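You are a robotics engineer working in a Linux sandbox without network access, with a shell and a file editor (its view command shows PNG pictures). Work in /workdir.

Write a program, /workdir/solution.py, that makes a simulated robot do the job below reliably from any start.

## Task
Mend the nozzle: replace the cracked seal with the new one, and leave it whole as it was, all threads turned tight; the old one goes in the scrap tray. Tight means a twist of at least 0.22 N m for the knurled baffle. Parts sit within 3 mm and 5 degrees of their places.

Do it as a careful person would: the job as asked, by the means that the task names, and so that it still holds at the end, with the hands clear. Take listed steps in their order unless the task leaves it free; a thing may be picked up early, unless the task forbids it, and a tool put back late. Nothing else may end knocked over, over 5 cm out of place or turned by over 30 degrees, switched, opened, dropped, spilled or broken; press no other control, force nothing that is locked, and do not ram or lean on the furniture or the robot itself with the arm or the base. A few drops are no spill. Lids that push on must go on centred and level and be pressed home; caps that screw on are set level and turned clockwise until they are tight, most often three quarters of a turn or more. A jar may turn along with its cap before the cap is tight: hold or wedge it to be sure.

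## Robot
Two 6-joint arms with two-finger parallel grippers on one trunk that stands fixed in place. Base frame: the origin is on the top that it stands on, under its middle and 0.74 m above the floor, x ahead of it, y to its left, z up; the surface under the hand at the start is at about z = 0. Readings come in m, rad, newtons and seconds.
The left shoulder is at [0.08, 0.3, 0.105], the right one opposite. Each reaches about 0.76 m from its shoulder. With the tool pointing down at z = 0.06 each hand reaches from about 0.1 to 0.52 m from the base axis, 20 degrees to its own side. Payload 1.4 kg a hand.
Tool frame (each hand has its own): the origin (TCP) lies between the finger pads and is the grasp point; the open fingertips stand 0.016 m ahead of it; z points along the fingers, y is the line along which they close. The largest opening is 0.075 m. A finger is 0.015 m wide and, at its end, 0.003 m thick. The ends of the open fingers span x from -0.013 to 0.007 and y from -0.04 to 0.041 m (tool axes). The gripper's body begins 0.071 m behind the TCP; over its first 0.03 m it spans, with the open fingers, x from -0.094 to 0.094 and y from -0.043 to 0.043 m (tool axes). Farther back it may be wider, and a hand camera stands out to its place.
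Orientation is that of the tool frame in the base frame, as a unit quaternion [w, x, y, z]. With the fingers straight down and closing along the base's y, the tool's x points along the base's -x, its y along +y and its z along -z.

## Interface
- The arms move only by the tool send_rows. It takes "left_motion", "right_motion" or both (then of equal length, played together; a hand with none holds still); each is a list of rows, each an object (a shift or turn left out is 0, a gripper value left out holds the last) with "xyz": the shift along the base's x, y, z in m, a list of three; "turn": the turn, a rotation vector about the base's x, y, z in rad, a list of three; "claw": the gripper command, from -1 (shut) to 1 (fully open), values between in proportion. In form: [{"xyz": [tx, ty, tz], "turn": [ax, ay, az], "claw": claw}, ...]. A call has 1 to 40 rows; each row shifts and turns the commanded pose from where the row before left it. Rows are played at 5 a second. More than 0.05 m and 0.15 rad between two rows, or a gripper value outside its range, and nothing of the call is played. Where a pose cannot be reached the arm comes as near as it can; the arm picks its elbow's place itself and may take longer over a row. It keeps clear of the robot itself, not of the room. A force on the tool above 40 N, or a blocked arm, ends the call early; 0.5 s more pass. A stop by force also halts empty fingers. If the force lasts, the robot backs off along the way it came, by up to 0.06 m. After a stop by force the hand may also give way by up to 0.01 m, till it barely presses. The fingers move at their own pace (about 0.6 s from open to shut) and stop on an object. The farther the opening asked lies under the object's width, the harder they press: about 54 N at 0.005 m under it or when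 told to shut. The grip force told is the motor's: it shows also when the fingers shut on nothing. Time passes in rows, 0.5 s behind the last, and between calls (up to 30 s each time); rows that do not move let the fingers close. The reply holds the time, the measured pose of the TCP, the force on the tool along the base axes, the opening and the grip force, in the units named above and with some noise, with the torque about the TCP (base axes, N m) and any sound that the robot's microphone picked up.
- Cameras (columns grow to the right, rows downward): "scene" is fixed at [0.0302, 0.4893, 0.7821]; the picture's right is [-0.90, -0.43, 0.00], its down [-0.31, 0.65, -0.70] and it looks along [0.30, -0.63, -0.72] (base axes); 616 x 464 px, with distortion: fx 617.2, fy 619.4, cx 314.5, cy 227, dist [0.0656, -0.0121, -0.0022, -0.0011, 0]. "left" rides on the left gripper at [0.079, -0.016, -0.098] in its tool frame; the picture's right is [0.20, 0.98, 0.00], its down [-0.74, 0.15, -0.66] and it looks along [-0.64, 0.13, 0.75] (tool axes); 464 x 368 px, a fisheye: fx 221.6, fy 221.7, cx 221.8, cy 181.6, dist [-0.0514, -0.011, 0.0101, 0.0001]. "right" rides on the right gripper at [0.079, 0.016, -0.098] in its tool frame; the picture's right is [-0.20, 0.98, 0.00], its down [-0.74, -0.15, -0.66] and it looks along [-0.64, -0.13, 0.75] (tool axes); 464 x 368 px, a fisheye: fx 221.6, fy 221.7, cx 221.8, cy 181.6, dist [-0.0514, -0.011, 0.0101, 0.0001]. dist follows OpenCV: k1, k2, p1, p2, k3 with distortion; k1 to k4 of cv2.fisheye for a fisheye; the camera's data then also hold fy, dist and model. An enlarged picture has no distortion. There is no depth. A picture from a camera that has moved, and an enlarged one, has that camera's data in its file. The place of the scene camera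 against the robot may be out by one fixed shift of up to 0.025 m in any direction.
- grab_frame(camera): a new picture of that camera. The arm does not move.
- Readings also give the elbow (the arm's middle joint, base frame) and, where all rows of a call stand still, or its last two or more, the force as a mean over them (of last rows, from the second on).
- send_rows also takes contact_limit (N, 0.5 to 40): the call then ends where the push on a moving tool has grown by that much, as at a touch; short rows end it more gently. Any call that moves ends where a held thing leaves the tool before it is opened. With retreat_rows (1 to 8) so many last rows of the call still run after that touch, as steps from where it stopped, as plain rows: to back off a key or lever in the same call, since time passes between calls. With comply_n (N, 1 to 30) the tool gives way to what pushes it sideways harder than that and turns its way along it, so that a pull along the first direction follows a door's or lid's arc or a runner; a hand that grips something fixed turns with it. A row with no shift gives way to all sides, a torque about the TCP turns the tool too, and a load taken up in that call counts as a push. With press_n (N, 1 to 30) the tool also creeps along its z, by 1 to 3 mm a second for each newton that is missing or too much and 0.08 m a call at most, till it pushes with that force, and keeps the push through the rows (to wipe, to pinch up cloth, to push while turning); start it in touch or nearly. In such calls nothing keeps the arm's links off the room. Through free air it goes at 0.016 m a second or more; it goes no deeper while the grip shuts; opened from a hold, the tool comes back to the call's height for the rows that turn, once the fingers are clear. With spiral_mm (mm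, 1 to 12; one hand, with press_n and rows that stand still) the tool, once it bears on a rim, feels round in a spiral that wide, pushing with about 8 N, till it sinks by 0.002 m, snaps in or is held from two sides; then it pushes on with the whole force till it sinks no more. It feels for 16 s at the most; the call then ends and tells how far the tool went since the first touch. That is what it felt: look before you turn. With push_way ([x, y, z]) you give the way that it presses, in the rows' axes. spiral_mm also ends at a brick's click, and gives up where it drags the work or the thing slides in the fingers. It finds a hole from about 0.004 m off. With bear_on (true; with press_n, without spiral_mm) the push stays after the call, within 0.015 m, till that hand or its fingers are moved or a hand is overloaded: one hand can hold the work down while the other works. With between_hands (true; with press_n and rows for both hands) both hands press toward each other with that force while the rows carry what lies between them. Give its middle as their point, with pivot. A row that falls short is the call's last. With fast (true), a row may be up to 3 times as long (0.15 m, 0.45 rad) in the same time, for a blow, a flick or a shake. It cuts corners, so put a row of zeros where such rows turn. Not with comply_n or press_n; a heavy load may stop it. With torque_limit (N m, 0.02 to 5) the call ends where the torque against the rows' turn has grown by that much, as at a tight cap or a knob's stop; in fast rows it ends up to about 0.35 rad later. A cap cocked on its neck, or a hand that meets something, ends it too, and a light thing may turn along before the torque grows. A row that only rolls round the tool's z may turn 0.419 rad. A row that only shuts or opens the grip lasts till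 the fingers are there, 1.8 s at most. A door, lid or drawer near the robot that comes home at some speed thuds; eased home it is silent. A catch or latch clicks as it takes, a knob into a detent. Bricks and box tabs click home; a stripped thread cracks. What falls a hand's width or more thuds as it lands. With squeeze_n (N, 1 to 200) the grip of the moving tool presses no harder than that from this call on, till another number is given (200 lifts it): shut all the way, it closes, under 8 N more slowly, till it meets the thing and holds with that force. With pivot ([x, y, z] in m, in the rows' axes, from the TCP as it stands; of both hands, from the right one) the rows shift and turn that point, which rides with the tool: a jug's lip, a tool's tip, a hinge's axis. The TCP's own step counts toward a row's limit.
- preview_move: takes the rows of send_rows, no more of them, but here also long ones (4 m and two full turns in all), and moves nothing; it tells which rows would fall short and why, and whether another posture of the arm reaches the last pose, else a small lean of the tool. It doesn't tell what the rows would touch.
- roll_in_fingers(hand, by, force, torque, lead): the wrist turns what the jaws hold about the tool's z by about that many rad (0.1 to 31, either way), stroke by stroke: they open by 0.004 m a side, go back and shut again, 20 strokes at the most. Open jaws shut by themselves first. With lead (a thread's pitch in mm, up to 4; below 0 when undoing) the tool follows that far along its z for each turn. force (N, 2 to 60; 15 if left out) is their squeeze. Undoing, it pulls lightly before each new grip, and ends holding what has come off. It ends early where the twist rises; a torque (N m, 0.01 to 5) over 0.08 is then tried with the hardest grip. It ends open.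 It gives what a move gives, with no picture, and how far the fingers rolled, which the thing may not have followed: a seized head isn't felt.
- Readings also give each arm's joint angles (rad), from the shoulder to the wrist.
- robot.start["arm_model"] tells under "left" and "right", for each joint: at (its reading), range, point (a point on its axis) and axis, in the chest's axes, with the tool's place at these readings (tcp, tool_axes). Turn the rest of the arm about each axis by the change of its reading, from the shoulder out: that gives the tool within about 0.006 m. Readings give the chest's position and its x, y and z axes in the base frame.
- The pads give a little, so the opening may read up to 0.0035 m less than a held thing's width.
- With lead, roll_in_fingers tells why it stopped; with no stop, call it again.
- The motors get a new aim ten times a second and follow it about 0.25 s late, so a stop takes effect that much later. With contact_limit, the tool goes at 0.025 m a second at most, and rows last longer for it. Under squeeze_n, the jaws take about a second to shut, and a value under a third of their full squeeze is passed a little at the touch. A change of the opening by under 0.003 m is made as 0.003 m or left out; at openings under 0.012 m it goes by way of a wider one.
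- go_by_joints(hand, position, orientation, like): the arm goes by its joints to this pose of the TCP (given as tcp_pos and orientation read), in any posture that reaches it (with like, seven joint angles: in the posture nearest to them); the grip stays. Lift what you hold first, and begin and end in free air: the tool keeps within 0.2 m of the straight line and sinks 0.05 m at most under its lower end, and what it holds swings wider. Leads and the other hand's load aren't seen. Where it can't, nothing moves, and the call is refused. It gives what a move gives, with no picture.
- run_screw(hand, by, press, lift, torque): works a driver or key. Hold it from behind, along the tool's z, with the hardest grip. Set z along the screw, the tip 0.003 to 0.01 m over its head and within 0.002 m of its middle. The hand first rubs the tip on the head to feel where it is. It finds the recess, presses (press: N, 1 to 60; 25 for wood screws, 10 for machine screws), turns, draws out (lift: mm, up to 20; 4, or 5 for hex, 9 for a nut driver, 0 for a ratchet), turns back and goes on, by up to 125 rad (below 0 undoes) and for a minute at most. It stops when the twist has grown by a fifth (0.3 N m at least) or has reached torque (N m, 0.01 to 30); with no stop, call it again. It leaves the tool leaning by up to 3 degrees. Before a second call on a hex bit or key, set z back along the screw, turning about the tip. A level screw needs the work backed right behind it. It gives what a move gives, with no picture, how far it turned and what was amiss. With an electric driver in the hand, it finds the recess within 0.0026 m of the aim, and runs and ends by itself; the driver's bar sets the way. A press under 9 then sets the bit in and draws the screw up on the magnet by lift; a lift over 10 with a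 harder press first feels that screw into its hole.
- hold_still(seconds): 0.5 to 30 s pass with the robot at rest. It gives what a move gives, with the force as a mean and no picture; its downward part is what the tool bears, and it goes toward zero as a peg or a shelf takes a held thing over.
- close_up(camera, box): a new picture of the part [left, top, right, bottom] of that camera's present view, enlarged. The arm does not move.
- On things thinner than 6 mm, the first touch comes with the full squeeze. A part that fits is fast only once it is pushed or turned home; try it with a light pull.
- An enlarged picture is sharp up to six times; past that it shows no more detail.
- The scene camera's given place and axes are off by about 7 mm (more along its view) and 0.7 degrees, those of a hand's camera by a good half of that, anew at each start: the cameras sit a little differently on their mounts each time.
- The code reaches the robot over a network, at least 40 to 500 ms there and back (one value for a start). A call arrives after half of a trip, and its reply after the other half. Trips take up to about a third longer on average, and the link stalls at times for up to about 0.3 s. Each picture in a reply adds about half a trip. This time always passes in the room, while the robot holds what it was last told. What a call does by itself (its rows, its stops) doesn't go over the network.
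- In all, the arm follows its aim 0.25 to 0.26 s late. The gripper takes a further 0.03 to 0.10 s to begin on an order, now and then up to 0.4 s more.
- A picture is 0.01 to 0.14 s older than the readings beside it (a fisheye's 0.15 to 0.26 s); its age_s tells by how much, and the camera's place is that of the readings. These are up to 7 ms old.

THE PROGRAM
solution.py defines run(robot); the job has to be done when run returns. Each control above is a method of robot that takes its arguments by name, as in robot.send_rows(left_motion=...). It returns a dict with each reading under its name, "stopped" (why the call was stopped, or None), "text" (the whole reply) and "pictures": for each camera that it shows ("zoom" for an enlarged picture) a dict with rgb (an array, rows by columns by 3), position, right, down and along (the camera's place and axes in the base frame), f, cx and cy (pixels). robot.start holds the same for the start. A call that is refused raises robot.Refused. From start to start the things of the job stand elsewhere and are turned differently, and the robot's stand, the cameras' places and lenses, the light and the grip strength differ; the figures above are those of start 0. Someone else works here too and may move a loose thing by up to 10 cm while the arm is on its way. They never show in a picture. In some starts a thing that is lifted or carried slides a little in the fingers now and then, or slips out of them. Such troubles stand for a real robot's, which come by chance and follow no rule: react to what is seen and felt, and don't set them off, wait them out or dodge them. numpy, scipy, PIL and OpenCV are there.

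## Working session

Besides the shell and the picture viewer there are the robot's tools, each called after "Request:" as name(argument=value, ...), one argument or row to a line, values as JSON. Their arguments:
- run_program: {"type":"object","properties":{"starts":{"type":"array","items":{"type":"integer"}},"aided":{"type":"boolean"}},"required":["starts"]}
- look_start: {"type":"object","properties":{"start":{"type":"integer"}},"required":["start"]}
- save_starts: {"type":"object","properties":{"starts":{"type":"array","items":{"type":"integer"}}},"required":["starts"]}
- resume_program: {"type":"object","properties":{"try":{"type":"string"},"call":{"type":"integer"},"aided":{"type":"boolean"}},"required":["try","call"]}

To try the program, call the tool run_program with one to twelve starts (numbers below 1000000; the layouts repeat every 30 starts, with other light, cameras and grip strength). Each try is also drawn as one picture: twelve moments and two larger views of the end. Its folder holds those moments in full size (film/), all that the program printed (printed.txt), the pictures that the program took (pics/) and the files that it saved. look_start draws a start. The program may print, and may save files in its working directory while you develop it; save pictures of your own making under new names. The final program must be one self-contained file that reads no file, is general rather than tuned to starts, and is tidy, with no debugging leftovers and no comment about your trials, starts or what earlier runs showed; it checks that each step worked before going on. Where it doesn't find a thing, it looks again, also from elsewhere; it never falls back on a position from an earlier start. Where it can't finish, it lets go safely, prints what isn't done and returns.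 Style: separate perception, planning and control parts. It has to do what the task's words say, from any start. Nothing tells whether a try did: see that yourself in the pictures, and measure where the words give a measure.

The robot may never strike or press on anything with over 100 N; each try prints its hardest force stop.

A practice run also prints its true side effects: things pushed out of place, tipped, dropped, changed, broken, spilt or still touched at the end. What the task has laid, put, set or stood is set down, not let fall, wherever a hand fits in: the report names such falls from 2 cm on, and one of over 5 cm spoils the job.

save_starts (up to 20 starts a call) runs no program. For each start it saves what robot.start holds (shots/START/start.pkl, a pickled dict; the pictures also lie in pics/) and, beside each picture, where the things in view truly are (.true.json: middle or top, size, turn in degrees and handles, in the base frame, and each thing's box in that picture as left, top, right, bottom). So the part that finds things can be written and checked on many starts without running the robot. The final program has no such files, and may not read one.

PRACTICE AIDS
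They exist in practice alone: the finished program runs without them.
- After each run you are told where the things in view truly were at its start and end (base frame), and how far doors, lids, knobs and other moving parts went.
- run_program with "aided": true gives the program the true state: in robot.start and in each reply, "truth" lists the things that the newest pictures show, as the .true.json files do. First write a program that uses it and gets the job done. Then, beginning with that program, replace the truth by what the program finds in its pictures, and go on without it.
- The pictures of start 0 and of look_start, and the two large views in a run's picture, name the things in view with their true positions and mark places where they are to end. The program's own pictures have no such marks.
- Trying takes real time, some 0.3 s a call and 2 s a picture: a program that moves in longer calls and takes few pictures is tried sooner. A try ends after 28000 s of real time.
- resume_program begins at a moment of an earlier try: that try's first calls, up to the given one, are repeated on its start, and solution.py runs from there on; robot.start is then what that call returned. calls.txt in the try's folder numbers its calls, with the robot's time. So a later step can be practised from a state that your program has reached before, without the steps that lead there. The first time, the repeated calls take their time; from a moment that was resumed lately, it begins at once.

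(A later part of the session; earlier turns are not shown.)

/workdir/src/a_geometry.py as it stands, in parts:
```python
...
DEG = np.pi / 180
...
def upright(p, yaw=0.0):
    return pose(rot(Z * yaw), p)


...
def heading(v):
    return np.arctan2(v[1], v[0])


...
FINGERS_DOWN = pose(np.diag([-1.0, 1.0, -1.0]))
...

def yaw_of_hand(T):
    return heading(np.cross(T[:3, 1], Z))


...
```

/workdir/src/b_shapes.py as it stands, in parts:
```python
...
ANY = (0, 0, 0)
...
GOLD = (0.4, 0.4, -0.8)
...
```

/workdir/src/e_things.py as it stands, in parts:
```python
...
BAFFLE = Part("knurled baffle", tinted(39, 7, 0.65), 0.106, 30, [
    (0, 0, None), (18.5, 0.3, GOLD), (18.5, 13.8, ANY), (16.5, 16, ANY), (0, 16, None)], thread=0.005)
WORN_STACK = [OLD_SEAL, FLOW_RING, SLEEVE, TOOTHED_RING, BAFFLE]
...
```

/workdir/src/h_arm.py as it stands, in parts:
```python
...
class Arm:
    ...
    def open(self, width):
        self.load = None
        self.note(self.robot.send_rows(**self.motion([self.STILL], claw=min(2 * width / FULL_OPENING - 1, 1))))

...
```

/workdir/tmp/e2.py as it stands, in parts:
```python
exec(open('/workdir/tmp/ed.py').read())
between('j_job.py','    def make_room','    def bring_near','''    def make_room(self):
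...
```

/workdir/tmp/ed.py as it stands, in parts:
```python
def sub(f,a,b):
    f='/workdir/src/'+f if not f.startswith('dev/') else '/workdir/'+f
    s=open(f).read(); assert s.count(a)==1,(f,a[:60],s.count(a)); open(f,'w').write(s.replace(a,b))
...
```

```bash
cd /workdir && cat src/i_*.py src/j_*.py
```

```text
# ======================================================================================
# Control, part 2: looking about
# ======================================================================================

SURE = 0.5
LOOKING_HEIGHT = 0.15
LOOKOUTS = [(0.21, 0.3, 8), (0.21, 1.1, 8), (0.21, -0.5, 8), (0.17, 0.7, 0), (0.17, -0.1, 0), (0.17, 1.35, 0),
            (0.17, -0.9, 0), (0.26, 0.7, 25), (0.26, -0.1, 25), (0.26, 1.3, 25), (0.26, -0.9, 25), (0.21, -1.6, 8)]
NOZZLE_VIEWS = [(-0.04, 0.165, 0), (-0.02, 0.16, -1), (-0.02, 0.16, 1), (-0.10, 0.10, 0), (0, 0.15, 0)]


def spread_of(across, height, tilt, turn=1e-3):
    return np.array([across, across, height, tilt, tilt, turn])


class Eyes:
    """Takes the camera where it is needed and keeps the bench up to date with what it shows."""

    def __init__(self, arm, bench, planner):
        self.arm, self.bench, self.planner = arm, bench, planner
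        self.calibration, self.reach = arm.calibration, arm.reach

    def lookouts(self):
        """Wide pictures, from one lookout after another."""
        for radius, bearing, lean in LOOKOUTS:
            self.arm.travel(self.reach.leaned(hand_at(polar(self.reach.base, radius, bearing, 0.19), bearing, lean * DEG)))
            yield self.arm.look()

    def survey(self):
        """Calibrate the arm on its own fingers and on the nozzle, and find the other things."""
        self.find_nozzle()
        self.learn_from_nozzle()
        lookouts = self.lookouts()
        views = list(itertools.islice(lookouts, 3))
        leaflet, strength = find_board(views, LEAFLET_WIDTH, LEAFLET_LEAN, self.bench.nozzle[:3, 3])
        if strength > 0.2:
            self.bench.leaflet = leaflet
        for thing in (TRAY, NEW_SEAL):
            self.find(thing, views)

    def learn_from_fingers(self):
        arm, predict = self.arm, self.calibration.fingers_seen
        view = arm.look(apply(arm.tool, np.vstack([beside(FINGER[:5], arm.opening, side) for side in (-1, 1)])), True)
        expected, spread = self.calibration.expect(predict)
        fit = fit_around(view, fingers_shape(arm.opening), view.pose @ expected, spread, 0.007, enough=0.85)
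        if fit.score > SURE:
            self.calibration.learn(predict, fit)
        return fit.score > SURE

    def find_nozzle(self):
        fingers_known = False
        for view in self.lookouts():
            fingers_known = fingers_known or self.learn_from_fingers()
            view.pose = self.arm.camera
            starts = [upright(p, yaw) for p in likely_places(view, NOZZLE, 1.0, 2) for yaw in TURNS]
            spread = spread_of(0.03, 0.015, 3 * DEG, 0.2)
            fit = best_of((Fit(view, NOZZLE.shape, start, spread, 0.012) for start in starts), 0.7)
            if fingers_known and fit and fit.score > 0.55:
                self.calibration.first_nozzle = upright(fit.place[:3, 3] * [1, 1, 0], heading(fit.place[:3, 0]))
                self.calibration.learn(self.calibration.nozzle_seen(self.arm.read, self.arm.q), fit)
                self.bench.nozzle = self.calibration.nozzle()
                return
        raise Trouble("the nozzle was not found")

    def learn_from_nozzle(self):
        good = 0
        for back, height, roll in NOZZLE_VIEWS:
            bearing = self.reach.bearing(self.bench.nozzle)
            self.arm.travel(self.reach.leaned(hand_at(polar(self.bench.nozzle[:3, 3], back, bearing, height), bearing + roll)))
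            fit = self.fit_nozzle(self.nozzle_picture(), WORN_STACK, 0.008)
            if fit.score > SURE:
                self.calibration.learn(self.calibration.nozzle_seen(self.arm.read, self.arm.q), fit)
                self.bench.nozzle, good = self.calibration.nozzle(), good + 1
        if good < 3:
            raise Trouble("the nozzle could not be measured")

    def nozzle_picture(self):
        points = [corners(self.bench.nozzle, 0.07, 0.05, 0, 0), corners(self.bench.nozzle, 0.02, 0.02, 0.1, 0.125)]
        if self.arm.load:
            points.append(self.outline_of(self.arm.load, self.arm.tool @ self.arm.held))
        return self.arm.look(np.vstack(points))

    def outline_of(self, thing, place, margin=0.0):
        return corners(place, thing.radius + margin, thing.radius + margin, -margin / 2, thing.height + margin / 2)

    def load_cover(self):
        return [(self.arm.load.shape, self.arm.tool @ self.arm.held)] if self.arm.load else []

    def fit_nozzle(self, view, stack, step=0.003):
        expected, spread = self.calibration.expect(self.calibration.nozzle_seen(self.arm.read, self.arm.q))
        return fit_around(view, nozzle_shape(stack), view.pose @ expected, spread, step, 2, 0.65, self.load_cover())

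    def see_load(self, view=None):
        """Measure where the held part sits between the fingers."""
        arm = self.arm
        expected = arm.tool @ arm.held
        view = view or arm.look(self.outline_of(arm.load, expected, 0.005))
        slides = sorted(itertools.product((0, -0.004, 0.004, -0.008, 0.008), repeat=2), key=np.linalg.norm)
        starts = (arm.tool @ shift(x, 0, z) @ arm.held for x, z in slides)
        fit = best_of((Fit(view, arm.load.shape, start, spread_of(0.003, 0.003, 3 * DEG)) for start in starts), 0.7)
        if fit.score < SURE:
            raise Trouble(f"the {arm.load.name} cannot be made out between the fingers")
        arm.held = inv(arm.tool) @ fit.place

    def see_nozzle(self):
        """The nozzle's place as it looks from here; a held part is measured in the same picture."""
        view = self.nozzle_picture()
        if self.arm.load:
            self.see_load(view)
        fit = self.fit_nozzle(view, self.bench.stack)
        if fit.score < 0.4:
            raise Trouble("the nozzle cannot be made out")
        return fit.place

    def on_stem(self, part):
        """Go to look at the stem: the nozzle's place, and this part's as the uppermost on it or None."""
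        below = [other for other in self.bench.stack if other is not part]
        self.arm.travel(self.reach.leaned(self.planner.on_axis(self.bench.nozzle, LOOKING_HEIGHT) @ FINGERS_DOWN))
        view = self.nozzle_picture()
        nozzle = self.fit_nozzle(view, below + [part]).place
        seat, cover = nozzle @ shift(z=part.seat), [(Shape([Lathe(STEM)]), nozzle)] * (part is not BAFFLE)
        starts = (seat @ shift(z=z) for z in np.arange(0, STUD_TOP + 0.002 - part.seat, 0.004))
        fit = best_of((Fit(view, part.shape, start, spread_of(0.001, 0.004, DEG), cover=cover) for start in starts), 0.7)
        if part is FLOW_RING and fit.score < 0.7:
            seal = Fit(view, below[-1].shape, nozzle @ shift(z=below[-1].seat), spread_of(0.001, 0.002, DEG), cover=cover)
            return nozzle, seat if seal.score < 0.35 else None
        return (nozzle, fit.place) if fit.score > SURE else (nozzle, None)

    def see(self, thing, guess, margin=0.012):
        """Measure a loose thing near this place from where the hand is. Tells whether it is there."""
        view = self.arm.look(self.outline_of(thing, guess, margin + 0.005))
        turns = np.arange(0, thing.period, 15 * DEG) if thing.period else [0]
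        spread = spread_of(margin, 0.0015, 0.6 * DEG, 0.15 if thing.period else 1e-3)
        rings = 1 if thing.period else int(np.ceil(margin / 0.007))
        fit = best_of((fit_around(view, thing.shape, guess @ upright((0, 0, 0), turn), spread, 0.007, rings,
                                  cover=self.load_cover()) for turn in turns), 0.7)
        self.bench.places.pop(thing, None)
        if fit.score > SURE:
            self.bench.places[thing] = fit.place
        return fit.score > SURE

    def find(self, thing, views=()):
        """Look for a loose thing, in these pictures first, and measure its place from nearby."""
        bench = self.bench
        bench.places.pop(thing, None)
        weight = (bench.gap(TABLE + Z * 0.005) > 0.3 * thing.radius) & (np.linalg.norm(TABLE - self.reach.base, axis=-1) < 0.68)
        for view in itertools.chain(views, self.lookouts()):
            if bench.leaflet is not None:
                view.block(apply(bench.board(), [(0, y * LEAFLET_WIDTH / 2, z * LEAFLET_LENGTH)
                                                 for y, z in ((-1, 0), (1, 0), (1, 1), (-1, 1))]))
            for p in likely_places(view, thing, weight):
                guess = upright(p, heading(p - self.reach.base))
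                self.arm.travel(self.planner.lookout(guess))
                if self.see(thing, guess, 0.02):
                    return
        raise Trouble(f"the {thing.name} was not found")

    def visit(self, thing):
        """Go to see a loose thing where it was last, and look for it if it has gone."""
        if thing in self.bench.places:
            self.arm.travel(self.planner.lookout(self.bench.places[thing]))
            if self.see(thing, self.bench.places[thing]):
                return
        self.find(thing, [self.arm.look()])

    def locate(self, part):
        """Look for a part whose place is not known: on the stem, and else on the table."""
        bench = self.bench
        if part not in bench.stack and part not in bench.places:
            views = [self.arm.look()]
            if self.on_stem(part)[1] is None:
                self.find(part, views + [self.arm.look()])
            else:
                bench.stack.append(part)

# ======================================================================================
# Control, part 3: the job
# ======================================================================================

TRIES = 4
SEATED = 3 * MM
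STROKE, MOST_STROKES = 1.9, 12
BINDING, TIGHT = 0.2, 0.5  # N m as the wrist reads them, its own friction of some 0.1 N m included


class Job:
    """Takes the nozzle apart, scraps the cracked seal and builds the nozzle up with the new one."""

    def __init__(self, robot):
        self.arm, self.idle_arm = Arm(robot, "right"), Arm(robot, "left")
        self.reach = self.arm.reach
        self.bench = Bench([self.arm.chain.base, self.idle_arm.chain.base])
        self.planner = Planner(self.reach, self.bench, self.arm.may_go)
        self.eyes = Eyes(self.arm, self.bench, self.planner)
        self.steps = [("make room for the working arm", self.make_room, None),
                      ("find the things", self.eyes.survey, None),
                      ("bring the new seal within easy reach", self.bring_near, NEW_SEAL),
                      *((f"take off the {part.name}", self.put_aside, part) for part in WORN_STACK[:0:-1]),
                      ("put the cracked seal in the scrap tray", self.scrap, OLD_SEAL),
                      *((f"put on the {part.name}", self.put_on, part) for part in MENDED_STACK),
                      ("turn the baffle tight", self.tighten, BAFFLE),
                      ("see that the cracked seal is still in the tray", self.scrap, OLD_SEAL)]

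    def run(self):
        """Work through the steps; one that does not work is begun again from what is seen then."""
        while self.steps:
            name, step, part = self.steps[0]
            for attempt in range(TRIES):
                try:
                    if attempt:
                        self.get_clear(part)
                    step(part) if part else step()
                    break
                except Trouble as trouble:
                    print(f"Trying to {name}: {trouble}.")
            else:
                raise Trouble(f"no way was found to {name}")
            self.steps.pop(0)

    def get_clear(self, part):
        arm = self.arm
        if arm.load and arm.load in self.bench.stack or part and not arm.load:
            arm.open(part.opening)
        arm.rise(max(LOOKING_HEIGHT - arm.tool[2, 3], 0.002))

    def withdraw(self):
        """Set down what is still held, and draw the hand back from the work."""
        arm = self.arm
        self.get_clear(arm.load)
        if arm.load:
            self.set_down(arm.load, self.planner.parking)
        arm.travel(self.reach.leaned(hand_at(polar(self.reach.base, 0.2, 0, 0.19), 0)))

    # ---- the steps

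    def make_room(self):
        """Draw the idle hand in close to its shoulder, and swing it round to the side."""
        arm = self.idle_arm
        places = [(0.17, bearing) for bearing in np.linspace(0, 1.6, 9)] + [(0.22, 1.6)]
        path = [hand_at(polar(arm.chain.base, radius, bearing, 0.14), bearing) for radius, bearing in places]
        try:
            arm.follow(path, stride=0.02)
        except Trouble as trouble:
            print(f"The idle arm stays where it has got to: {trouble}.")

    def bring_near(self, part):
        if not self.arm.load:
            self.eyes.locate(part)
        if self.arm.load or tilt_of(self.planner.grasp(part, self.bench.places[part]) @ FINGERS_DOWN) > 4 * DEG:
            self.put_aside(part)

    def put_aside(self, part):
        self.take(part)
        self.set_down(part, self.planner.parking)

    def scrap(self, part):
        arm, bench = self.arm, self.bench
        if not arm.load:
            self.eyes.visit(TRAY)
            if part in bench.places:
                self.eyes.see(part, bench.places[part])
            self.eyes.locate(part)
        if not bench.in_tray(part):
            self.take(part)
            self.eyes.visit(TRAY)
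            self.set_down(part, self.planner.scrapping)
            if not (self.eyes.see(TRAY, bench.places[TRAY]) and bench.in_tray(part)):
                raise Trouble(f"the {part.name} is not in the tray")

    def put_on(self, part):
        if not self.arm.load:
            self.eyes.locate(part)
        if part not in self.bench.stack or not self.is_seated(part, part.thread):
            self.take(part)
            if tilt_of(FINGERS_DOWN @ self.arm.held) > 7 * DEG:
                self.put_aside(part)
                self.take(part)
            self.slide_on(part)
            if not self.is_seated(part, part.thread):
                raise Trouble(f"the {part.name} is not on its seat")

    def tighten(self, part):
        """Screw the baffle down stroke by stroke till it binds, and then turn it tight."""
        arm = self.arm
        self.put_on(part)
        nozzle, foot = self.reach_for(part)
        for _ in range(MOST_STROKES):
            self.grip_for_stroke(part, nozzle, foot, STROKE)
            free = arm.follow(self.stroke(part, nozzle, foot, STROKE, -STROKE), torque_limit=BINDING)
            show(arm, "stroke", nozzle[:3, 3])
            turned = STROKE - wrap(yaw_of_hand(arm.tool) - self.reach.bearing(nozzle))
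            foot = max(foot - PITCH * turned / (2 * np.pi), part.seat)
            arm.open(part.opening)
            if (not free or foot == part.seat) and self.nip_up(part, nozzle, foot):
                break
        else:
            raise Trouble(f"the {part.name} does not go tight")
        if not self.is_seated(part):
            self.put_aside(part)
            raise Trouble(f"the {part.name} went tight above its seat")

    def nip_up(self, part, nozzle, foot):
        """Turn the baffle on in small steps. Tells whether the twist twice in a row was enough."""
        arm, twists = self.arm, [0.0]
        self.grip_for_stroke(part, nozzle, foot, 0.4, squeeze=45)
        while len(twists) < 20 and min(twists[-2:]) < TIGHT and (len(twists) < 8 or max(twists) > 1.5 * BINDING):
            arm.follow([arm.tool @ pose(rot(Z * 0.04))])
            twists.append(arm.torque[2])
        note("   twists", np.array(twists))
        arm.open(part.opening)
        return min(twists[-2:]) >= TIGHT

    # ---- work at the nozzle

    def look_at_stem(self, part):
        """The nozzle's place and how high the part's foot stands on it, or None if it is not there."""
        nozzle, place = self.eyes.on_stem(part)
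        if place is None:
            self.bench.stack.remove(part)
            raise Trouble(f"the {part.name} is not on the stem")
        return nozzle, (inv(nozzle) @ place)[2, 3]

    def is_seated(self, part, unscrewed=0.0):
        _, foot = self.look_at_stem(part)
        return foot < part.seat + unscrewed + SEATED

    def reach_for(self, part):
        """Bring the open fingers down round the uppermost part on the stem."""
        arm = self.arm
        arm.open(part.opening)
        nozzle, foot = self.look_at_stem(part)
        foot = max(foot, part.seat)
        arm.approach(self.reach.leaned(grasp_on(part, self.planner.on_axis(nozzle, foot + part.height + 0.004))))
        nozzle = self.eyes.see_nozzle()
        if arm.lower(grasp_on(part, self.planner.on_axis(nozzle, foot))) > 4 * MM:
            raise Trouble(f"the fingers do not get round the {part.name}")
        return nozzle, foot

    def take_off(self, part):
        arm = self.arm
        nozzle, foot = self.reach_for(part)
        if part.thread:
            self.unscrew(part, nozzle, foot)
        else:
            arm.settle(grasp_on(part, self.planner.on_axis(nozzle, foot)))
            arm.grip(part, self.planner.on_axis(nozzle, foot))
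        self.bench.stack.remove(part)
        arm.rise(STUD_TOP + 0.008 - (arm.tool @ arm.held)[2, 3])

    def stroke(self, part, nozzle, foot, first, last):
        """The hand's poses as it turns the baffle from one roll to another and follows the thread."""
        return [grasp_on(part, self.planner.on_axis(nozzle, foot + PITCH * (roll - first) / (2 * np.pi)), roll)
                for roll in np.linspace(first, last, 3)[1:]]

    def grip_for_stroke(self, part, nozzle, foot, roll, squeeze=None):
        arm, place = self.arm, self.planner.on_axis(nozzle, foot)
        arm.follow([grasp_on(part, place), grasp_on(part, place, roll)], swing=0.3, fast=True)
        arm.settle(grasp_on(part, place, roll))
        arm.grip(part, place @ upright((0, 0, 0), roll), squeeze)

    def unscrew(self, part, nozzle, foot):
        """Turn the baffle back stroke by stroke, till it follows a light pull."""
        arm = self.arm
        for _ in range(MOST_STROKES):
            self.grip_for_stroke(part, nozzle, foot, -STROKE)
            path = self.stroke(part, nozzle, foot, -STROKE, STROKE)
            arm.follow(path)
            show(arm, "stroke", nozzle[:3, 3])
            foot = min(foot + PITCH * STROKE / np.pi, part.seat + part.thread)
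            if foot > part.seat + 0.8 * part.thread:
                before = arm.tool[2, 3]
                arm.follow([shift(z=0.006) @ arm.tool], stride=0.002, contact_limit=10)
                show(arm, "pull", nozzle[:3, 3])
                if arm.tool[2, 3] - before > 3 * MM:
                    return
                arm.follow(path[-1:])
            arm.open(part.opening)
        raise Trouble(f"the {part.name} does not come off")

    def over_stem(self, nozzle, foot):
        """The tool's pose that has the held part on the stem's axis, turned as it was if that can be."""
        place = self.planner.on_axis(nozzle, foot)
        roll = yaw_of_hand(inv(self.arm.held))
        return self.reach.leaned(place @ upright((0, 0, 0), -roll if abs(roll) > 65 * DEG else 0) @ inv(self.arm.held))

    def slide_on(self, part):
        """Thread the held part on to the stem, lower it to its seat and let go."""
        arm = self.arm
        mouth = STUD_TOP if part.thread else STEM_TOP
        arm.travel(self.over_stem(self.bench.nozzle, STUD_TOP + 0.008))
        nozzle = self.eyes.see_nozzle()
        arm.settle(self.over_stem(nozzle, mouth + 0.005))
        nozzle = self.eyes.see_nozzle()
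        arm.settle(self.over_stem(nozzle, mouth + 0.003))
        bottom = part.seat + part.thread
        for foot in (max(mouth - 0.01, bottom), bottom):
            short = arm.lower(self.over_stem(nozzle, foot - 1.5 * MM))
            show(arm, "lower", nozzle[:3, 3])
            if short > 1.5 * MM + SEATED:
                raise Trouble(f"the {part.name} catches on the stem")
        arm.open(part.opening)
        self.bench.stack.append(part)
        arm.rise(LOOKING_HEIGHT - arm.tool[2, 3])

    # ---- work on the table

    def take(self, part):
        """Get a part into the fingers, from wherever it is, and measure how it sits there."""
        if not self.arm.load:
            self.eyes.locate(part)
            self.take_off(part) if part in self.bench.stack else self.pick_up(part)
        self.eyes.see_load()

    def pick_up(self, part):
        arm, places = self.arm, self.bench.places
        arm.open(part.opening)
        grip = inv(places[part]) @ self.planner.grasp(part, places[part])
        for move, height in ((arm.travel, 0.07), (arm.approach, part.height + 0.008)):
            move(self.reach.leaned(shift(z=height) @ places[part] @ grip))
            if not self.eyes.see(part, places[part]):
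                raise Trouble(f"the {part.name} is no longer where it was")
        grasp = places[part] @ grip
        arm.settle(self.reach.leaned(shift(z=part.height + 0.003) @ grasp), within=1.5 * MM)
        if arm.lower(grasp) > 5 * MM:
            del places[part]
            raise Trouble(f"the fingers do not get round the {part.name}")
        arm.settle(grasp, within=1 * MM)
        arm.grip(part, places.pop(part))
        arm.rise(0.04)

    def rest(self, part, goal):
        """Lower the held part till it rests where this pose of the tool puts it. Returns its pose."""
        arm = self.arm
        arm.travel(self.reach.leaned(shift(z=0.05) @ goal))
        arm.approach(self.reach.leaned(shift(z=0.03) @ goal))
        if arm.lower(shift(z=-4 * MM) @ goal) > 0.02:
            self.bench.barred.append(part.middle(goal @ arm.held))
            raise Trouble(f"something is in the way of the {part.name}")
        return arm.tool @ arm.held

    def regrip(self, part, goal):
        """Stand the held part on its rim and take it anew from nearer its top. The fingers stay round it
        meanwhile, so that it cannot roll away."""
        arm, planned = self.arm, goal @ self.arm.held
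        try:
            grasp = self.planner.grasp(part, planned, [yaw_of_hand(inv(arm.held))])
        except Trouble:
            self.bench.barred.append(part.middle(planned))
            raise
        place = self.rest(part, goal)
        grasp = shift(*(part.middle(place) - part.middle(planned))) @ grasp
        arm.open(2 * part.radius + 0.012)
        arm.follow([shift(z=4 * MM) @ grasp], swing=0.1)
        arm.settle(grasp, within=2 * MM)
        arm.grip(part, place)
        arm.rise(0.04)
        self.eyes.see_load()

    def set_down(self, part, plan):
        """Set the held part down as this method of the planner chooses, let go and see where it stands."""
        arm = self.arm
        goal = plan(part, arm.held)
        while abs((goal @ arm.held)[2, 2]) < 0.5:
            self.regrip(part, goal)
            goal = plan(part, arm.held)
        place = self.rest(part, goal)
        arm.open(part.opening)
        arm.rise(0.05)
        flat = upright(np.zeros(3), heading(place[:3, 0])) @ (FINGERS_DOWN if place[2, 2] < 0 else np.eye(4))
        guess = part.resting(flat, np.r_[part.middle(place)[:2], part.lowest(place) + 1.5 * MM])
        if not self.eyes.see(part, guess, 0.012 + 0.012 * np.sin(tilt_of(place))):
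            raise Trouble(f"the {part.name} is not where it was set down")


def run(robot):
    job = Job(robot)
    try:
        job.run()
        print("The nozzle is mended.")
    except (Trouble, robot.Refused) as trouble:
        print(f"Stopped: {trouble}. Not done: {'; '.join(name for name, _, _ in job.steps)}.")
    try:
        job.withdraw()
    except (Trouble, robot.Refused) as trouble:
        print(f"The hand could not be drawn back: {trouble}.")
```

```bash
cd /workdir && cat dev/wrap.py dev/t5.py dev/lib.py dev/mix.py tmp/ed.py tmp/tw.py; ls runs | tail -30
```

```text
# ---------------------------------------------------------------- development only
import pickle, time, traceback, sys
np.set_printoptions(precision=2,suppress=True,linewidth=200)
FITS=[]; LOG=open('dev.txt','w'); TRUTH={}; CLOCK=[0,0]; JOB=[]; LIMIT=[1100]
def note(*a):
    LOG.write(f"[{CLOCK[0]:3d} {CLOCK[1]:6.1f}] "+' '.join(str(x) for x in a)+'\n'); LOG.flush()
def dump(): pickle.dump(FITS,open('log.pkl','wb'))
def extra(r): return [l for l in r['text'].split('\n') if l and not l.startswith(('left_','right_','chest','time_s','right joints','left joints','truth'))]
def show(a,tag='',ref=None):
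    T=a.tool; p=T[:3,3] if ref is None else T[:3,3]-ref
    note(f"{tag:10s} p{(p*1000).round(1)} tilt{(T[:2,2]/DEG).round(1)} yaw {yaw_of_hand(T)/DEG:.1f} f{a.force} tq{a.torque} gap {a.opening*1000:.1f} gf {a.reply[a.side+'_grasp_force']}",*[e[:400] for e in extra(a.reply)])
def true_of(name):
    t=TRUTH.get(name)
    return t and f"true{(np.array([*t['centre'][:2],t['foot_top_z'][0]])*1000).round()} yaw {t['yaw']} tilt {t['tilt']}"
def brief(T): return f"{(T[:3,3]*1000).round(1)} tilt{(T[:2,2]/DEG).round(1)} yaw {heading(T[:3,0])/DEG:.0f}"
class Spy:
    def __init__(s,r): s.r=r; s.start=r.start; s.Refused=r.Refused
    def __getattr__(s,k):
        f=getattr(s.r,k)
        def g(**kw):
            if CLOCK[1]>LIMIT[0]: raise RuntimeError('dev time limit')
            r=f(**kw); CLOCK[0]+=1; CLOCK[1]=r.get('time_s',CLOCK[1])
            if k in('grab_frame','close_up'):
                TRUTH.update({t['name']:t for t in r.get('truth') or [] if 'centre' in t})
            elif k=='preview_move':
                if 'fall short' in r['text']: note('   preview',r['text'][28:90])
            elif extra(r) and not r['stopped']: note('   text',[e[:160] for e in extra(r)])
            elif r['stopped']: note('   stop',k,{a:b for a,b in kw.items() if 'motion' not in a},[e[:60] for e in extra(r)],'z',r['right_tcp_pos'][2],'f',r['right_force'],'gap',r['right_finger_gap'])
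            return r
        return g
def spy(cls,name,after):
    f=getattr(cls,name)
    def g(self,*a,**k):
        r=f(self,*a,**k); after(self,r,*a,**k); return r
    setattr(cls,name,g)
def announce(cls,name):
    f=getattr(cls,name)
    def g(self,*a,**k):
        note('==',name,*[x.name for x in a if isinstance(x,Thing)])
        try: return f(self,*a,**k)
        except Trouble as e:
            if not hasattr(e,'said'): note('!!',name,e,'gap',JOB[0].arm.opening); e.said=1
            raise
    setattr(cls,name,g)
def on_look(a,v,*x,**k):
    v.entry=dict(tag=sys._getframe(2).f_code.co_name+'/'+sys._getframe(3).f_code.co_name,call=CLOCK[0],pic={**v.lens,'rgb':cv2.imencode('.png',v.rgb)[1]},blocked=np.packbits(v.blocked),cam=v.pose,tool=a.tool,gap=a.opening,read=a.read,q=a.q,held=a.held if a.load else None,load=a.load and a.load.name,fits=[],truth=dict(TRUTH),n=len(FITS))
    FITS.append(v.entry)
spy(Arm,'look',on_look)
_init=Fit.__init__
def init(self,view,shape,*a,**k): _init(self,view,shape,*a,**k); self.view=view; self.shape=shape
Fit.__init__=init
_best=best_of
def best_of(fits,enough):
    b=_best(fits,enough)
    if b is not None and sys._getframe(2).f_code.co_name!='<genexpr>' and hasattr(b.view,'entry'):
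        name=next((t.name for t in WORN_STACK+[NEW_SEAL,TRAY] if t.shape is b.shape),'nozzle' if b.shape.lathes else 'fingers')
        b.view.entry['fits'].append(dict(uv=b.uv,shown=b.shown,support=b.support,place=b.place,score=b.score,name=name))
        note(f"   fit #{b.view.entry['n']} {name} {b.score:.2f}",brief(b.place),true_of(name) or '')
    return b
for n in ('put_aside','scrap','put_on','tighten','take_off','pick_up','set_down','regrip','slide_on','get_clear','unscrew','withdraw'): announce(Job,n)
for n in ('find',): announce(Eyes,n)
_cheap=Planner.cheapest
def cheap(self,options,part,floor):
    t=time.process_time(); T=_cheap(self,options,part,floor); t=time.process_time()-t
    if t>1.5 or tilt_of(T@FINGERS_DOWN)>.3: note(f'   plan {len(options)} cpu {t:.1f}',brief(T@FINGERS_DOWN))
    return T
Planner.cheapest=cheap
spy(Arm,'grip',lambda a,r,*x,**k:show(a,'grip'))
spy(Arm,'lower',lambda a,r,*x,**k:show(a,f'short {r*1000:.1f}'))
spy(Eyes,'see_load',lambda e,r,*x:note('   held',brief(FINGERS_DOWN@e.arm.held)))
spy(Eyes,'survey',lambda e,r:note('   dq',e.calibration.state[:6]/DEG,'nozzle',brief(e.bench.nozzle),true_of('flow ring'),'leaflet',e.bench.leaflet is not None and brief(e.bench.leaflet),true_of('leaflet')))
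_jinit=Job.__init__
def jinit(self,r): _jinit(self,r); JOB.append(self)
Job.__init__=jinit
_run=run
def after_job(job): pass
def run(robot):
    t=time.process_time()
    try: _run(Spy(robot)); after_job(JOB[0])
    except Exception: print(traceback.format_exc()[-900:])
    finally: dump(); print(f'calls {CLOCK[0]} pics {len(FITS)} sim {CLOCK[1]:.0f} cpu {time.process_time()-t:.0f}')
LIMIT[0]=3000
def shots(job,part,place):
    a=job.arm
    for h,back in ((.163,.02),(.09,0),(.045,0)):
        b=job.reach.bearing(place); a.travel(job.reach.leaned(hand_at(polar(place[:3,3],-back,b,h),b))) if h>.1 else a.follow([job.reach.leaned(hand_at(polar(place[:3,3],0,b,h),b))])
        job.eyes.see(part,place,.02); place=job.bench.places.get(part,place)
def flip(job,part):
    a=job.arm; b=job.bench; shots(job,part,b.places[part])
    b.places[part]=part.turned_over(b.places[part]); see,sl=job.eyes.see,job.eyes.see_load
    def fake(p,g,*x): b.places[p]=g; return True
    job.eyes.see=fake; job.eyes.see_load=lambda:None
    try: job.pick_up(part); job.set_down(part,job.planner.parking)
    finally: job.eyes.see,job.eyes.see_load=see,sl
    shots(job,part,part.turned_over(b.places[part])); note('>>>> flipped?',true_of(part.name))
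    if part in (FLOW_RING,SLEEVE): job.put_aside(part); note('>>>> upright?',true_of(part.name))
def run(robot):
    job=Job(Spy(robot)); job.make_room(); job.eyes.survey(); globals()['SURE']=.35
    try:
      for part in [NEW_SEAL]+WORN_STACK[:0:-1]:
        job.put_aside(part); flip(job,part)
    except Exception as e: note('>>>> trouble',repr(e))
    finally: dump()
import sys,glob,json,pickle,time,numpy as np,cv2
exec(''.join(open(f).read() for f in sorted(glob.glob('/workdir/src/*.py'))))
np.set_printoptions(precision=3,suppress=True,linewidth=200)
def load_view(l):
    pic=dict(l['pic'])
    if pic['rgb'].ndim<3: pic['rgb']=cv2.imdecode(pic['rgb'],1)
    v=View(pic)
    if 'cam' in l: v.pose=l['cam']
    if l.get('blocked') is not None: v.blocked=np.unpackbits(l['blocked'])[:v.height*v.width].reshape(v.height,v.width)
    return v
def overlay(v,fits,text='',s=1.4):
    im=cv2.resize(v.rgb[:,:,::-1],None,fx=s,fy=s,interpolation=cv2.INTER_CUBIC)
    for f in fits:
        uv,sh,su=(f.uv,f.shown,f.support) if not isinstance(f,dict) else (f['uv'],f['shown'],f['support'])
        for p,a,b in zip(uv,sh,su):
            if a: cv2.circle(im,tuple(int(round(((c+.5)*s-.5)*16)) for c in p),20,(0,255,0) if b>0.3 else (255,0,255),-1,cv2.LINE_AA,4)
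    cv2.putText(im,text,(5,20),0,0.6,(255,255,0),2); return im
def montage(ims,cols,name='/workdir/tmp/a.png'):
    h=max(i.shape[0] for i in ims); w=max(i.shape[1] for i in ims); out=[]
    for i in ims:
        c=np.zeros((h,w,3),np.uint8); c[:i.shape[0],:i.shape[1]]=i; out.append(c)
    while len(out)%cols: out.append(out[0]*0)
    cv2.imwrite(name,np.vstack([np.hstack(out[k:k+cols]) for k in range(0,len(out),cols)]))
# usage: mix.py cols run:idx ...
exec(open('/workdir/dev/lib.py').read())
import functools
@functools.cache
def log(r): return pickle.load(open(glob.glob(f'/workdir/runs/{r.replace("_","_start")}/log.pkl')[0],'rb'))
ims=[]
for a in sys.argv[2:]:
    r,ii=a.split(':')
    for i in ii.split(','):
        l=log(r)[int(i)]; v=load_view(l); ims.append(overlay(v,l['fits'],f"{r}:{i} "+' '.join(f"{f['name'][:4]} {f['score']:.2f}" for f in l['fits']),s=1.0))
montage(ims,int(sys.argv[1]))
def sub(f,a,b):
    f='/workdir/src/'+f if not f.startswith('dev/') else '/workdir/'+f
    s=open(f).read(); assert s.count(a)==1,(f,a[:60],s.count(a)); open(f,'w').write(s.replace(a,b))
def between(f,a,b,new):
    """replace from the start of a up to (not including) b"""
    f='/workdir/src/'+f if not f.startswith('dev/') else '/workdir/'+f
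    s=open(f).read(); assert s.count(a)==1,(f,a[:60],s.count(a)); i=s.index(a); j=s.index(b,i+1) if b else len(s)
    open(f,'w').write(s[:i]+new+s[j:])
exec(open('/workdir/dev/lib.py').read())
if len(sys.argv)>2: exec(open(sys.argv[2]).read())
parts={p.name:p for p in WORN_STACK+[NEW_SEAL]}
res={}
for d in sorted(sum((glob.glob(f'/workdir/runs/{r}_*') for r in sys.argv[1].split(',')),[])):
    L=pickle.load(open(d+'/log.pkl','rb'))
    for l in L:
        for f in l['fits']:
            p=parts.get(f['name']); t=l['truth'].get(f['name'])
            if not p or p is OLD_SEAL or not t or l['load'] or t['foot_top_z'][0]>.003 or f['score']<.3: continue
            if (t['tilt']>90)!=(f['place'][2,2]<0) or 5<t['tilt']<175: continue
            key=(p.name,t['tilt']>90)
            if len(res.get(key,[]))>=22: continue
            v=load_view(l); sp=spread_of(.01,.005,1*DEG)
            a=Fit(v,p.shape,f['place'],sp); b=max((Fit(v,p.shape,p.turned_over(f['place'])@shift(z=z),sp) for z in (0,-.003,.003)),key=lambda x:x.score)
            res.setdefault(key,[]).append((a.score,b.score))
for k,r in sorted(res.items()):
    r=np.array(r); print(k,'score min/med %.2f %.2f'%(r[:,0].min(),np.median(r[:,0])),'lead',np.sort((100*(r[:,0]-r[:,1])).round().astype(int)))
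018_start0
019_start0
020_start1
020_start10
020_start11
020_start14
020_start17
020_start19
020_start2
020_start25
020_start28
020_start3
020_start5
020_start9
021_start2
022_start9
023_start9
024_start9
025_start25
025_start3
026_start14
026_start2
026_start9
027_start2
028_start14
028_start2
028_start9
029_start11
029_start19
029_start2
```

```bash
cd /workdir && grep -n ">>>>\|!!" runs/029_*/dev.txt runs/028_*/dev.txt | cut -c1-220; grep -n "fit .*knurled" runs/029_start2/dev.txt | cut -c1-200 | tail -20
```

```text
runs/029_start11/dev.txt:47:[ 95  146.9] >>>> flipped? true[173. -60.   0.] yaw -47.0 tilt 180
runs/029_start11/dev.txt:97:[196  347.2] >>>> flipped? true[ 398. -149.    0.] yaw 135.0 tilt 180
runs/029_start11/dev.txt:133:[263  454.2] >>>> flipped? true[187.  44.   0.] yaw 135.0 tilt 180
runs/029_start11/dev.txt:155:[292  494.3] !! pick_up the arm was stopped on its way
runs/029_start11/dev.txt:156:[292  494.3] >>>> trouble Trouble('the arm was stopped on its way')
runs/029_start19/dev.txt:42:[ 83  143.7] !! set_down the arm was stopped on its way
runs/029_start19/dev.txt:43:[ 83  143.7] >>>> trouble Trouble('the arm was stopped on its way')
runs/029_start2/dev.txt:45:[ 95  157.3] >>>> flipped? true[157. -86.   0.] yaw 141.0 tilt 180
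runs/029_start2/dev.txt:101:[208  382.6] >>>> flipped? true[190.  30.   0.] yaw 163.0 tilt 180
runs/029_start2/dev.txt:136:[267  475.5] >>>> flipped? true[ 171. -174.    0.] yaw 105.0 tilt 180
runs/029_start2/dev.txt:165:[310  544.0] !! regrip the fingers did not get hold of the pattern sleeve
runs/029_start2/dev.txt:166:[310  544.0] !! set_down the fingers did not get hold of the pattern sleeve
runs/029_start2/dev.txt:167:[310  544.0] >>>> trouble Trouble('the fingers did not get hold of the pattern sleeve')
runs/028_start14/dev.txt:39:[ 83  146.3] >>>> flipped? true[178. -96.   0.] yaw -15.0 tilt 180
runs/028_start14/dev.txt:64:[125  206.1] >>>> upright? true[ 159. -131.    0.] yaw -15.0 tilt 0
runs/028_start14/dev.txt:111:[223  406.8] >>>> flipped? true[ 278. -275.    0.] yaw -72.0 tilt 180
runs/028_start14/dev.txt:136:[266  466.2] >>>> upright? true[ 263. -276.    0.] yaw -126.0 tilt 0
runs/028_start14/dev.txt:167:[331  569.7] >>>> flipped? true[205. -47.   0.] yaw 15.0 tilt 180
runs/028_start14/dev.txt:194:[377  643.5] >>>> upright? true[206. -45.   0.] yaw -52.0 tilt 0
runs/028_start14/dev.txt:226:[435  744.0] >>>> flipped? true[ 337. -328.   31.] yaw -153.0 tilt 90
runs/028_start14/dev.txt:227:[435  744.0] >>>> trouble RuntimeError()
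runs/028_start2/dev.txt:16:[ 31   64.5] !! pick_up a place is out of the arm's reach
runs/028_start2/dev.txt:17:[ 31   64.5] !! put_aside a place is out of the arm's reach
runs/028_start2/dev.txt:18:[ 31   64.5] >>>> trouble Trouble("a place is out of the arm's reach")
runs/028_start9/dev.txt:40:[ 80  154.1] >>>> flipped? true[183.  25.   0.] yaw 134.0 tilt 180
runs/028_start9/dev.txt:54:[103  184.5] !! put_aside the new seal cannot be made out between the fingers
runs/028_start9/dev.txt:55:[103  184.5] >>>> trouble Trouble('the new seal cannot be made out between the fingers')
49:[ 98  161.3]    fit #22 knurled baffle 0.83 [278.8 -64.7 106.6] tilt[0.4 0.3] yaw -90 true[280. -65. 106.] yaw -90.0 tilt 0
70:[140  270.2]    fit #24 knurled baffle 0.90 [282.  -64.2 126.4] tilt[-0.2  0.4] yaw 155 true[280. -65. 124.] yaw -24.0 tilt 0
74:[150  289.5]    fit #25 knurled baffle 0.64 [166.9  -0.6   3.7] tilt[ 0.3 -0.1] yaw 60 true[170.  -2.   0.] yaw -119.0 tilt 0
75:[152  292.6]    fit #26 knurled baffle 0.87 [168.    0.5   3.5] tilt[ 0.2 -0.2] yaw 60 true[170.  -2.   0.] yaw -119.0 tilt 0
76:[154  294.1]    fit #27 knurled baffle 0.78 [169.    1.4   2.4] tilt[ 0.2 -0.4] yaw 60 true[170.  -2.   0.] yaw -119.0 tilt 0
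77:[156  295.5]    fit #28 knurled baffle 0.89 [168.7  -0.1   2.3] tilt[ 0.3 -0.3] yaw 60 true[170.  -2.   0.] yaw -119.0 tilt 0
98:[204  379.7]    fit #29 knurled baffle 0.90 [188.3  31.3  21.1] tilt[0. 0.] yaw -15 true[190.  30.   0.] yaw 163.0 tilt 180
99:[206  381.2]    fit #30 knurled baffle 0.95 [188.4  31.7  19.7] tilt[0.1 0.1] yaw -15 true[190.  30.   0.] yaw 163.0 tilt 180
100:[208  382.6]    fit #31 knurled baffle 0.92 [188.2  30.9  18.6] tilt[0.2 0.1] yaw -15 true[190.  30.   0.] yaw 163.0 tilt 180
```

View /workdir/start0/pics/000_scene.png

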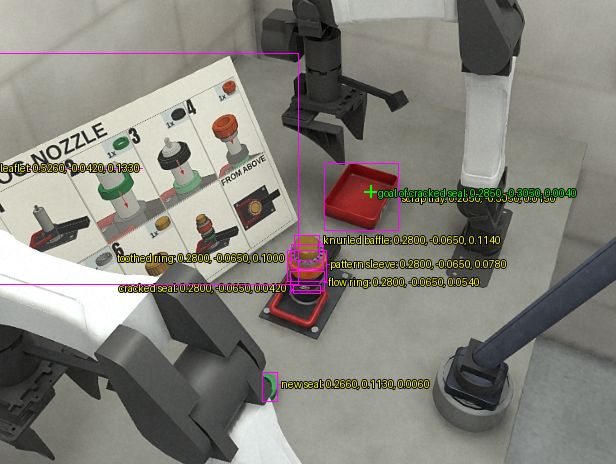

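```bash
cd /workdir && python3 dev/mix.py 3 029_2:26,27,28,29,30,31
```

```text
(no output)
```

View /workdir/tmp/a.png

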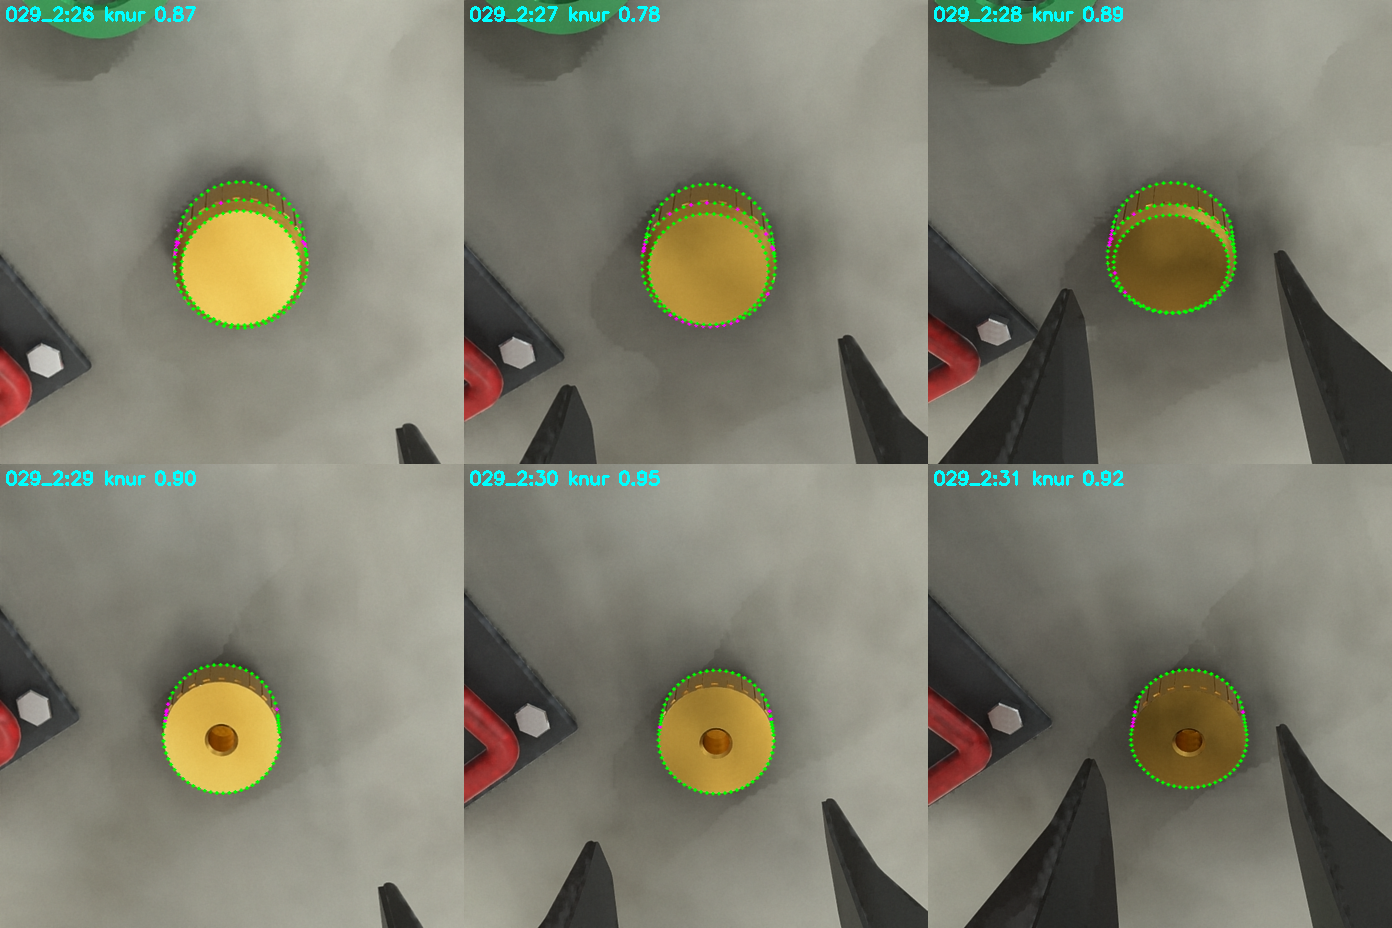

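```bash
cd /workdir && grep -n -B3 -A2 "not between the fingers" runs/0{16,17,18,19,20,21,22,23,24,25,26,27,28,29}_*/dev.txt 2>/dev/null | cut -c1-260 | head -70; sed -n 160,167p runs/029_start2/dev.txt | cut -c1-260
```

```text
runs/016_start28/dev.txt-89-[135  266.3]    held [  0.7   0.1 -18. ] tilt[-0.2 -0.4] yaw -0
runs/016_start28/dev.txt-90-[135  266.3] == set_down cracked seal
runs/016_start28/dev.txt-91-[136  269.1]    stop send_rows {'fast': False} stopped in row 5 (right hand): the held thing left the tool; the commanded pose is now the z 0.1658 f [-3.8, -2.2, -2.4] gap 0.0181
runs/016_start28/dev.txt:92:[136  269.1] !! set_down the cracked seal is not between the fingers
runs/016_start28/dev.txt:93:[136  269.1] !! scrap the cracked seal is not between the fingers
runs/016_start28/dev.txt-94-[136  269.1] == recover cracked seal
runs/016_start28/dev.txt-95-[138  271.3] == scrap cracked seal
--
runs/016_start8/dev.txt-28-[ 48   78.7]    fit #17 nozzle 0.79 [233.6 -62.5   0.8] tilt[-0.1 -0.1] yaw -90 
runs/016_start8/dev.txt-29-[ 49   80.8] short -0.2 p[232.3 -63.4 124.6] tilt[-0.  0.] yaw 53.7 f[0.9 1.4 2. ] tq[-0.01  0.02  0.03] gap 54.3 gf 0.2
runs/016_start8/dev.txt-30-[ 49   80.8] == unscrew knurled baffle
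runs/016_start8/dev.txt:31:[ 51   84.7] !! unscrew the knurled baffle is not between the fingers
runs/016_start8/dev.txt:32:[ 51   84.7] !! take_off the knurled baffle is not between the fingers
runs/016_start8/dev.txt:33:[ 51   84.7] !! put_aside the knurled baffle is not between the fingers
runs/016_start8/dev.txt-34-[ 51   84.7] == recover knurled baffle
runs/016_start8/dev.txt-35-[ 53   87.3] == put_aside knurled baffle
--
runs/020_start25/dev.txt-187-[267  454.6]    held [  0.3   0.1 -16.5] tilt[ 0.2 -0.1] yaw 0
runs/020_start25/dev.txt-188-[267  454.6] == slide_on knurled baffle
runs/020_start25/dev.txt-189-[268  456.8]    stop send_rows {'fast': False} ['stopped in row 4 (right hand): the held thing left the tool;'] z 0.1665 f [1.2, 1.7, 1.6] gap 0.0065
runs/020_start25/dev.txt:190:[268  456.8] !! slide_on the knurled baffle is not between the fingers
runs/020_start25/dev.txt:191:[268  456.8] !! put_on the knurled baffle is not between the fingers
runs/020_start25/dev.txt-192-[268  456.8] == get_clear knurled baffle
runs/020_start25/dev.txt-193-[270  459.0] == put_on knurled baffle
--
runs/020_start28/dev.txt-69-[115  218.4] short 1.5  p[ 230.  -112.5  113.9] tilt[-0.   0.5] yaw 47.9 f[1.5 0.8 2.3] tq[-0.03  0.02 -0.01] gap 65.5 gf 0.1
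runs/020_start28/dev.txt-70-[116  220.8] grip       p[ 230.7 -111.9  113. ] tilt[0.1 0.6] yaw 48.0 f[-3.1 -3.2 -0.2] tq[-0.01  0.01  0.03] gap 46.6 gf 16.2
runs/020_start28/dev.txt-71-[117  223.0]    stop send_rows {'fast': False} ['stopped in row 7 (right hand): the held thing left the tool;'] z 0.1446 f [0.4, -0.1, -1.5] gap 0.0407
runs/020_start28/dev.txt:72:[117  223.0] !! take_off the toothed ring is not between the fingers
runs/020_start28/dev.txt:73:[117  223.0] !! put_aside the toothed ring is not between the fingers
runs/020_start28/dev.txt-74-[117  223.0] == get_clear toothed ring
runs/020_start28/dev.txt-75-[119  225.0] == put_aside toothed ring
--
runs/025_start25/dev.txt-135-[251  448.5] plan lean_on -129.6214716475257 tool [ 253.1 -300.    33.3] tilt[36.8  0. ] yaw -0 tilt 89.62147222159952
runs/025_start25/dev.txt-136-[251  448.5] == set_down pattern sleeve
runs/025_start25/dev.txt-137-[252  452.4]    stop send_rows {'fast': False} ['heard: thud', 'stopped in row 6 (right hand): the held thing left the tool;'] z 0.1625 f [0.3, -1.2, 0.6] gap 0.0278
runs/025_start25/dev.txt:138:[252  452.4] !! set_down the pattern sleeve is not between the fingers
runs/025_start25/dev.txt:139:[252  452.4] >>>> trouble the pattern sleeve is not between the fingers
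runs/025_start25/dev.txt-140-[252  452.4] == get_clear pattern sleeve
runs/025_start25/dev.txt-141-[254  454.7]    text ['heard: thud, thud']
[300  523.4] == set_down pattern sleeve
[301  523.4]    plan 4425 cpu 0.5 [  85.6 -119.1   33.6] tilt[31.9 18.4] yaw 30
[301  523.4] == regrip pattern sleeve
[302  523.4]    plan 13 cpu 0.1 [  75.6 -124.8   34. ] tilt[-24.6 -14.2] yaw 30
[307  537.0] short 3.9  p[  83.1 -120.8   33.9] tilt[-32.4 -19. ] yaw 29.9 f[ 0.7  0.4 -1. ] tq[0.   0.08 0.02] gap 54.7 gf 16.3
[310  544.0] !! regrip the fingers did not get hold of the pattern sleeve
[310  544.0] !! set_down the fingers did not get hold of the pattern sleeve
[310  544.0] >>>> trouble Trouble('the fingers did not get hold of the pattern sleeve')
```

```bash
cd /workdir && cp -r src bak/src_v3 && cat > tmp/e.py <<'EOF'
exec(open('/workdir/tmp/ed.py').read())
sub('a_geometry.py','''def yaw_of_hand(T):''','''def lies_flat(place):
    return abs(place[2, 2]) > np.cos(6 * DEG)


def levelled(place):
    """The nearest pose that lies flat on its foot or on its top."""
    return upright(place[:3, 3], heading(place[:3, 0])) @ (FINGERS_DOWN if place[2, 2] < 0 else np.eye(4))


def yaw_of_hand(T):''')
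sub('e_things.py','''    (0, 0, None), (18.5, 0.3, GOLD), (18.5, 13.8, ANY), (16.5, 16, ANY), (0, 16, None)], thread=0.005)''',
'''    (0, 1, None), (4, 1, None), (5, 0, ANY), (18.5, 0.3, GOLD), (18.5, 13.8, ANY), (16.5, 16, ANY),
    (0, 16, None)], thread=0.005)''')
EOF
python3 tmp/e.py && python3 tmp/tw.py 028,029,020
```

```text
('flow ring', False) score min/med 0.49 0.59 lead [ 3  3  5  6  9  9 11 12 12 14 17 17 19 22 22 25 26 27 31 31 36 38]
('knurled baffle', False) score min/med 0.55 0.73 lead [22 22 22 26 26 28 29 32 34 34 35 35 35 36 36 38 38 40 42 43 43 51]
('knurled baffle', True) score min/med 0.62 0.75 lead [11 16 16 17 22 24 25 25 29 31 33]
('new seal', False) score min/med 0.80 0.85 lead [15 18 20 22 24 24 25 26 26 27 27 27 28 29 29 30 30 30 30 30 31 32]
('new seal', True) score min/med 0.76 0.85 lead [ 8 19 21 24 25 27 29 32 32 33 34 34 35 36 36 39]
('pattern sleeve', False) score min/med 0.86 0.92 lead [39 41 41 44 44 44 44 44 45 45 45 46 46 46 47 47 47 48 48 48 49 49]
('toothed ring', False) score min/med 0.64 0.80 lead [ 7  8 11 12 13 13 14 14 14 14 14 14 15 15 15 15 16 16 18 19 20 25]
('toothed ring', True) score min/med 0.60 0.85 lead [ 5 18 31 32 33 34 37 38 43 43 44]
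```

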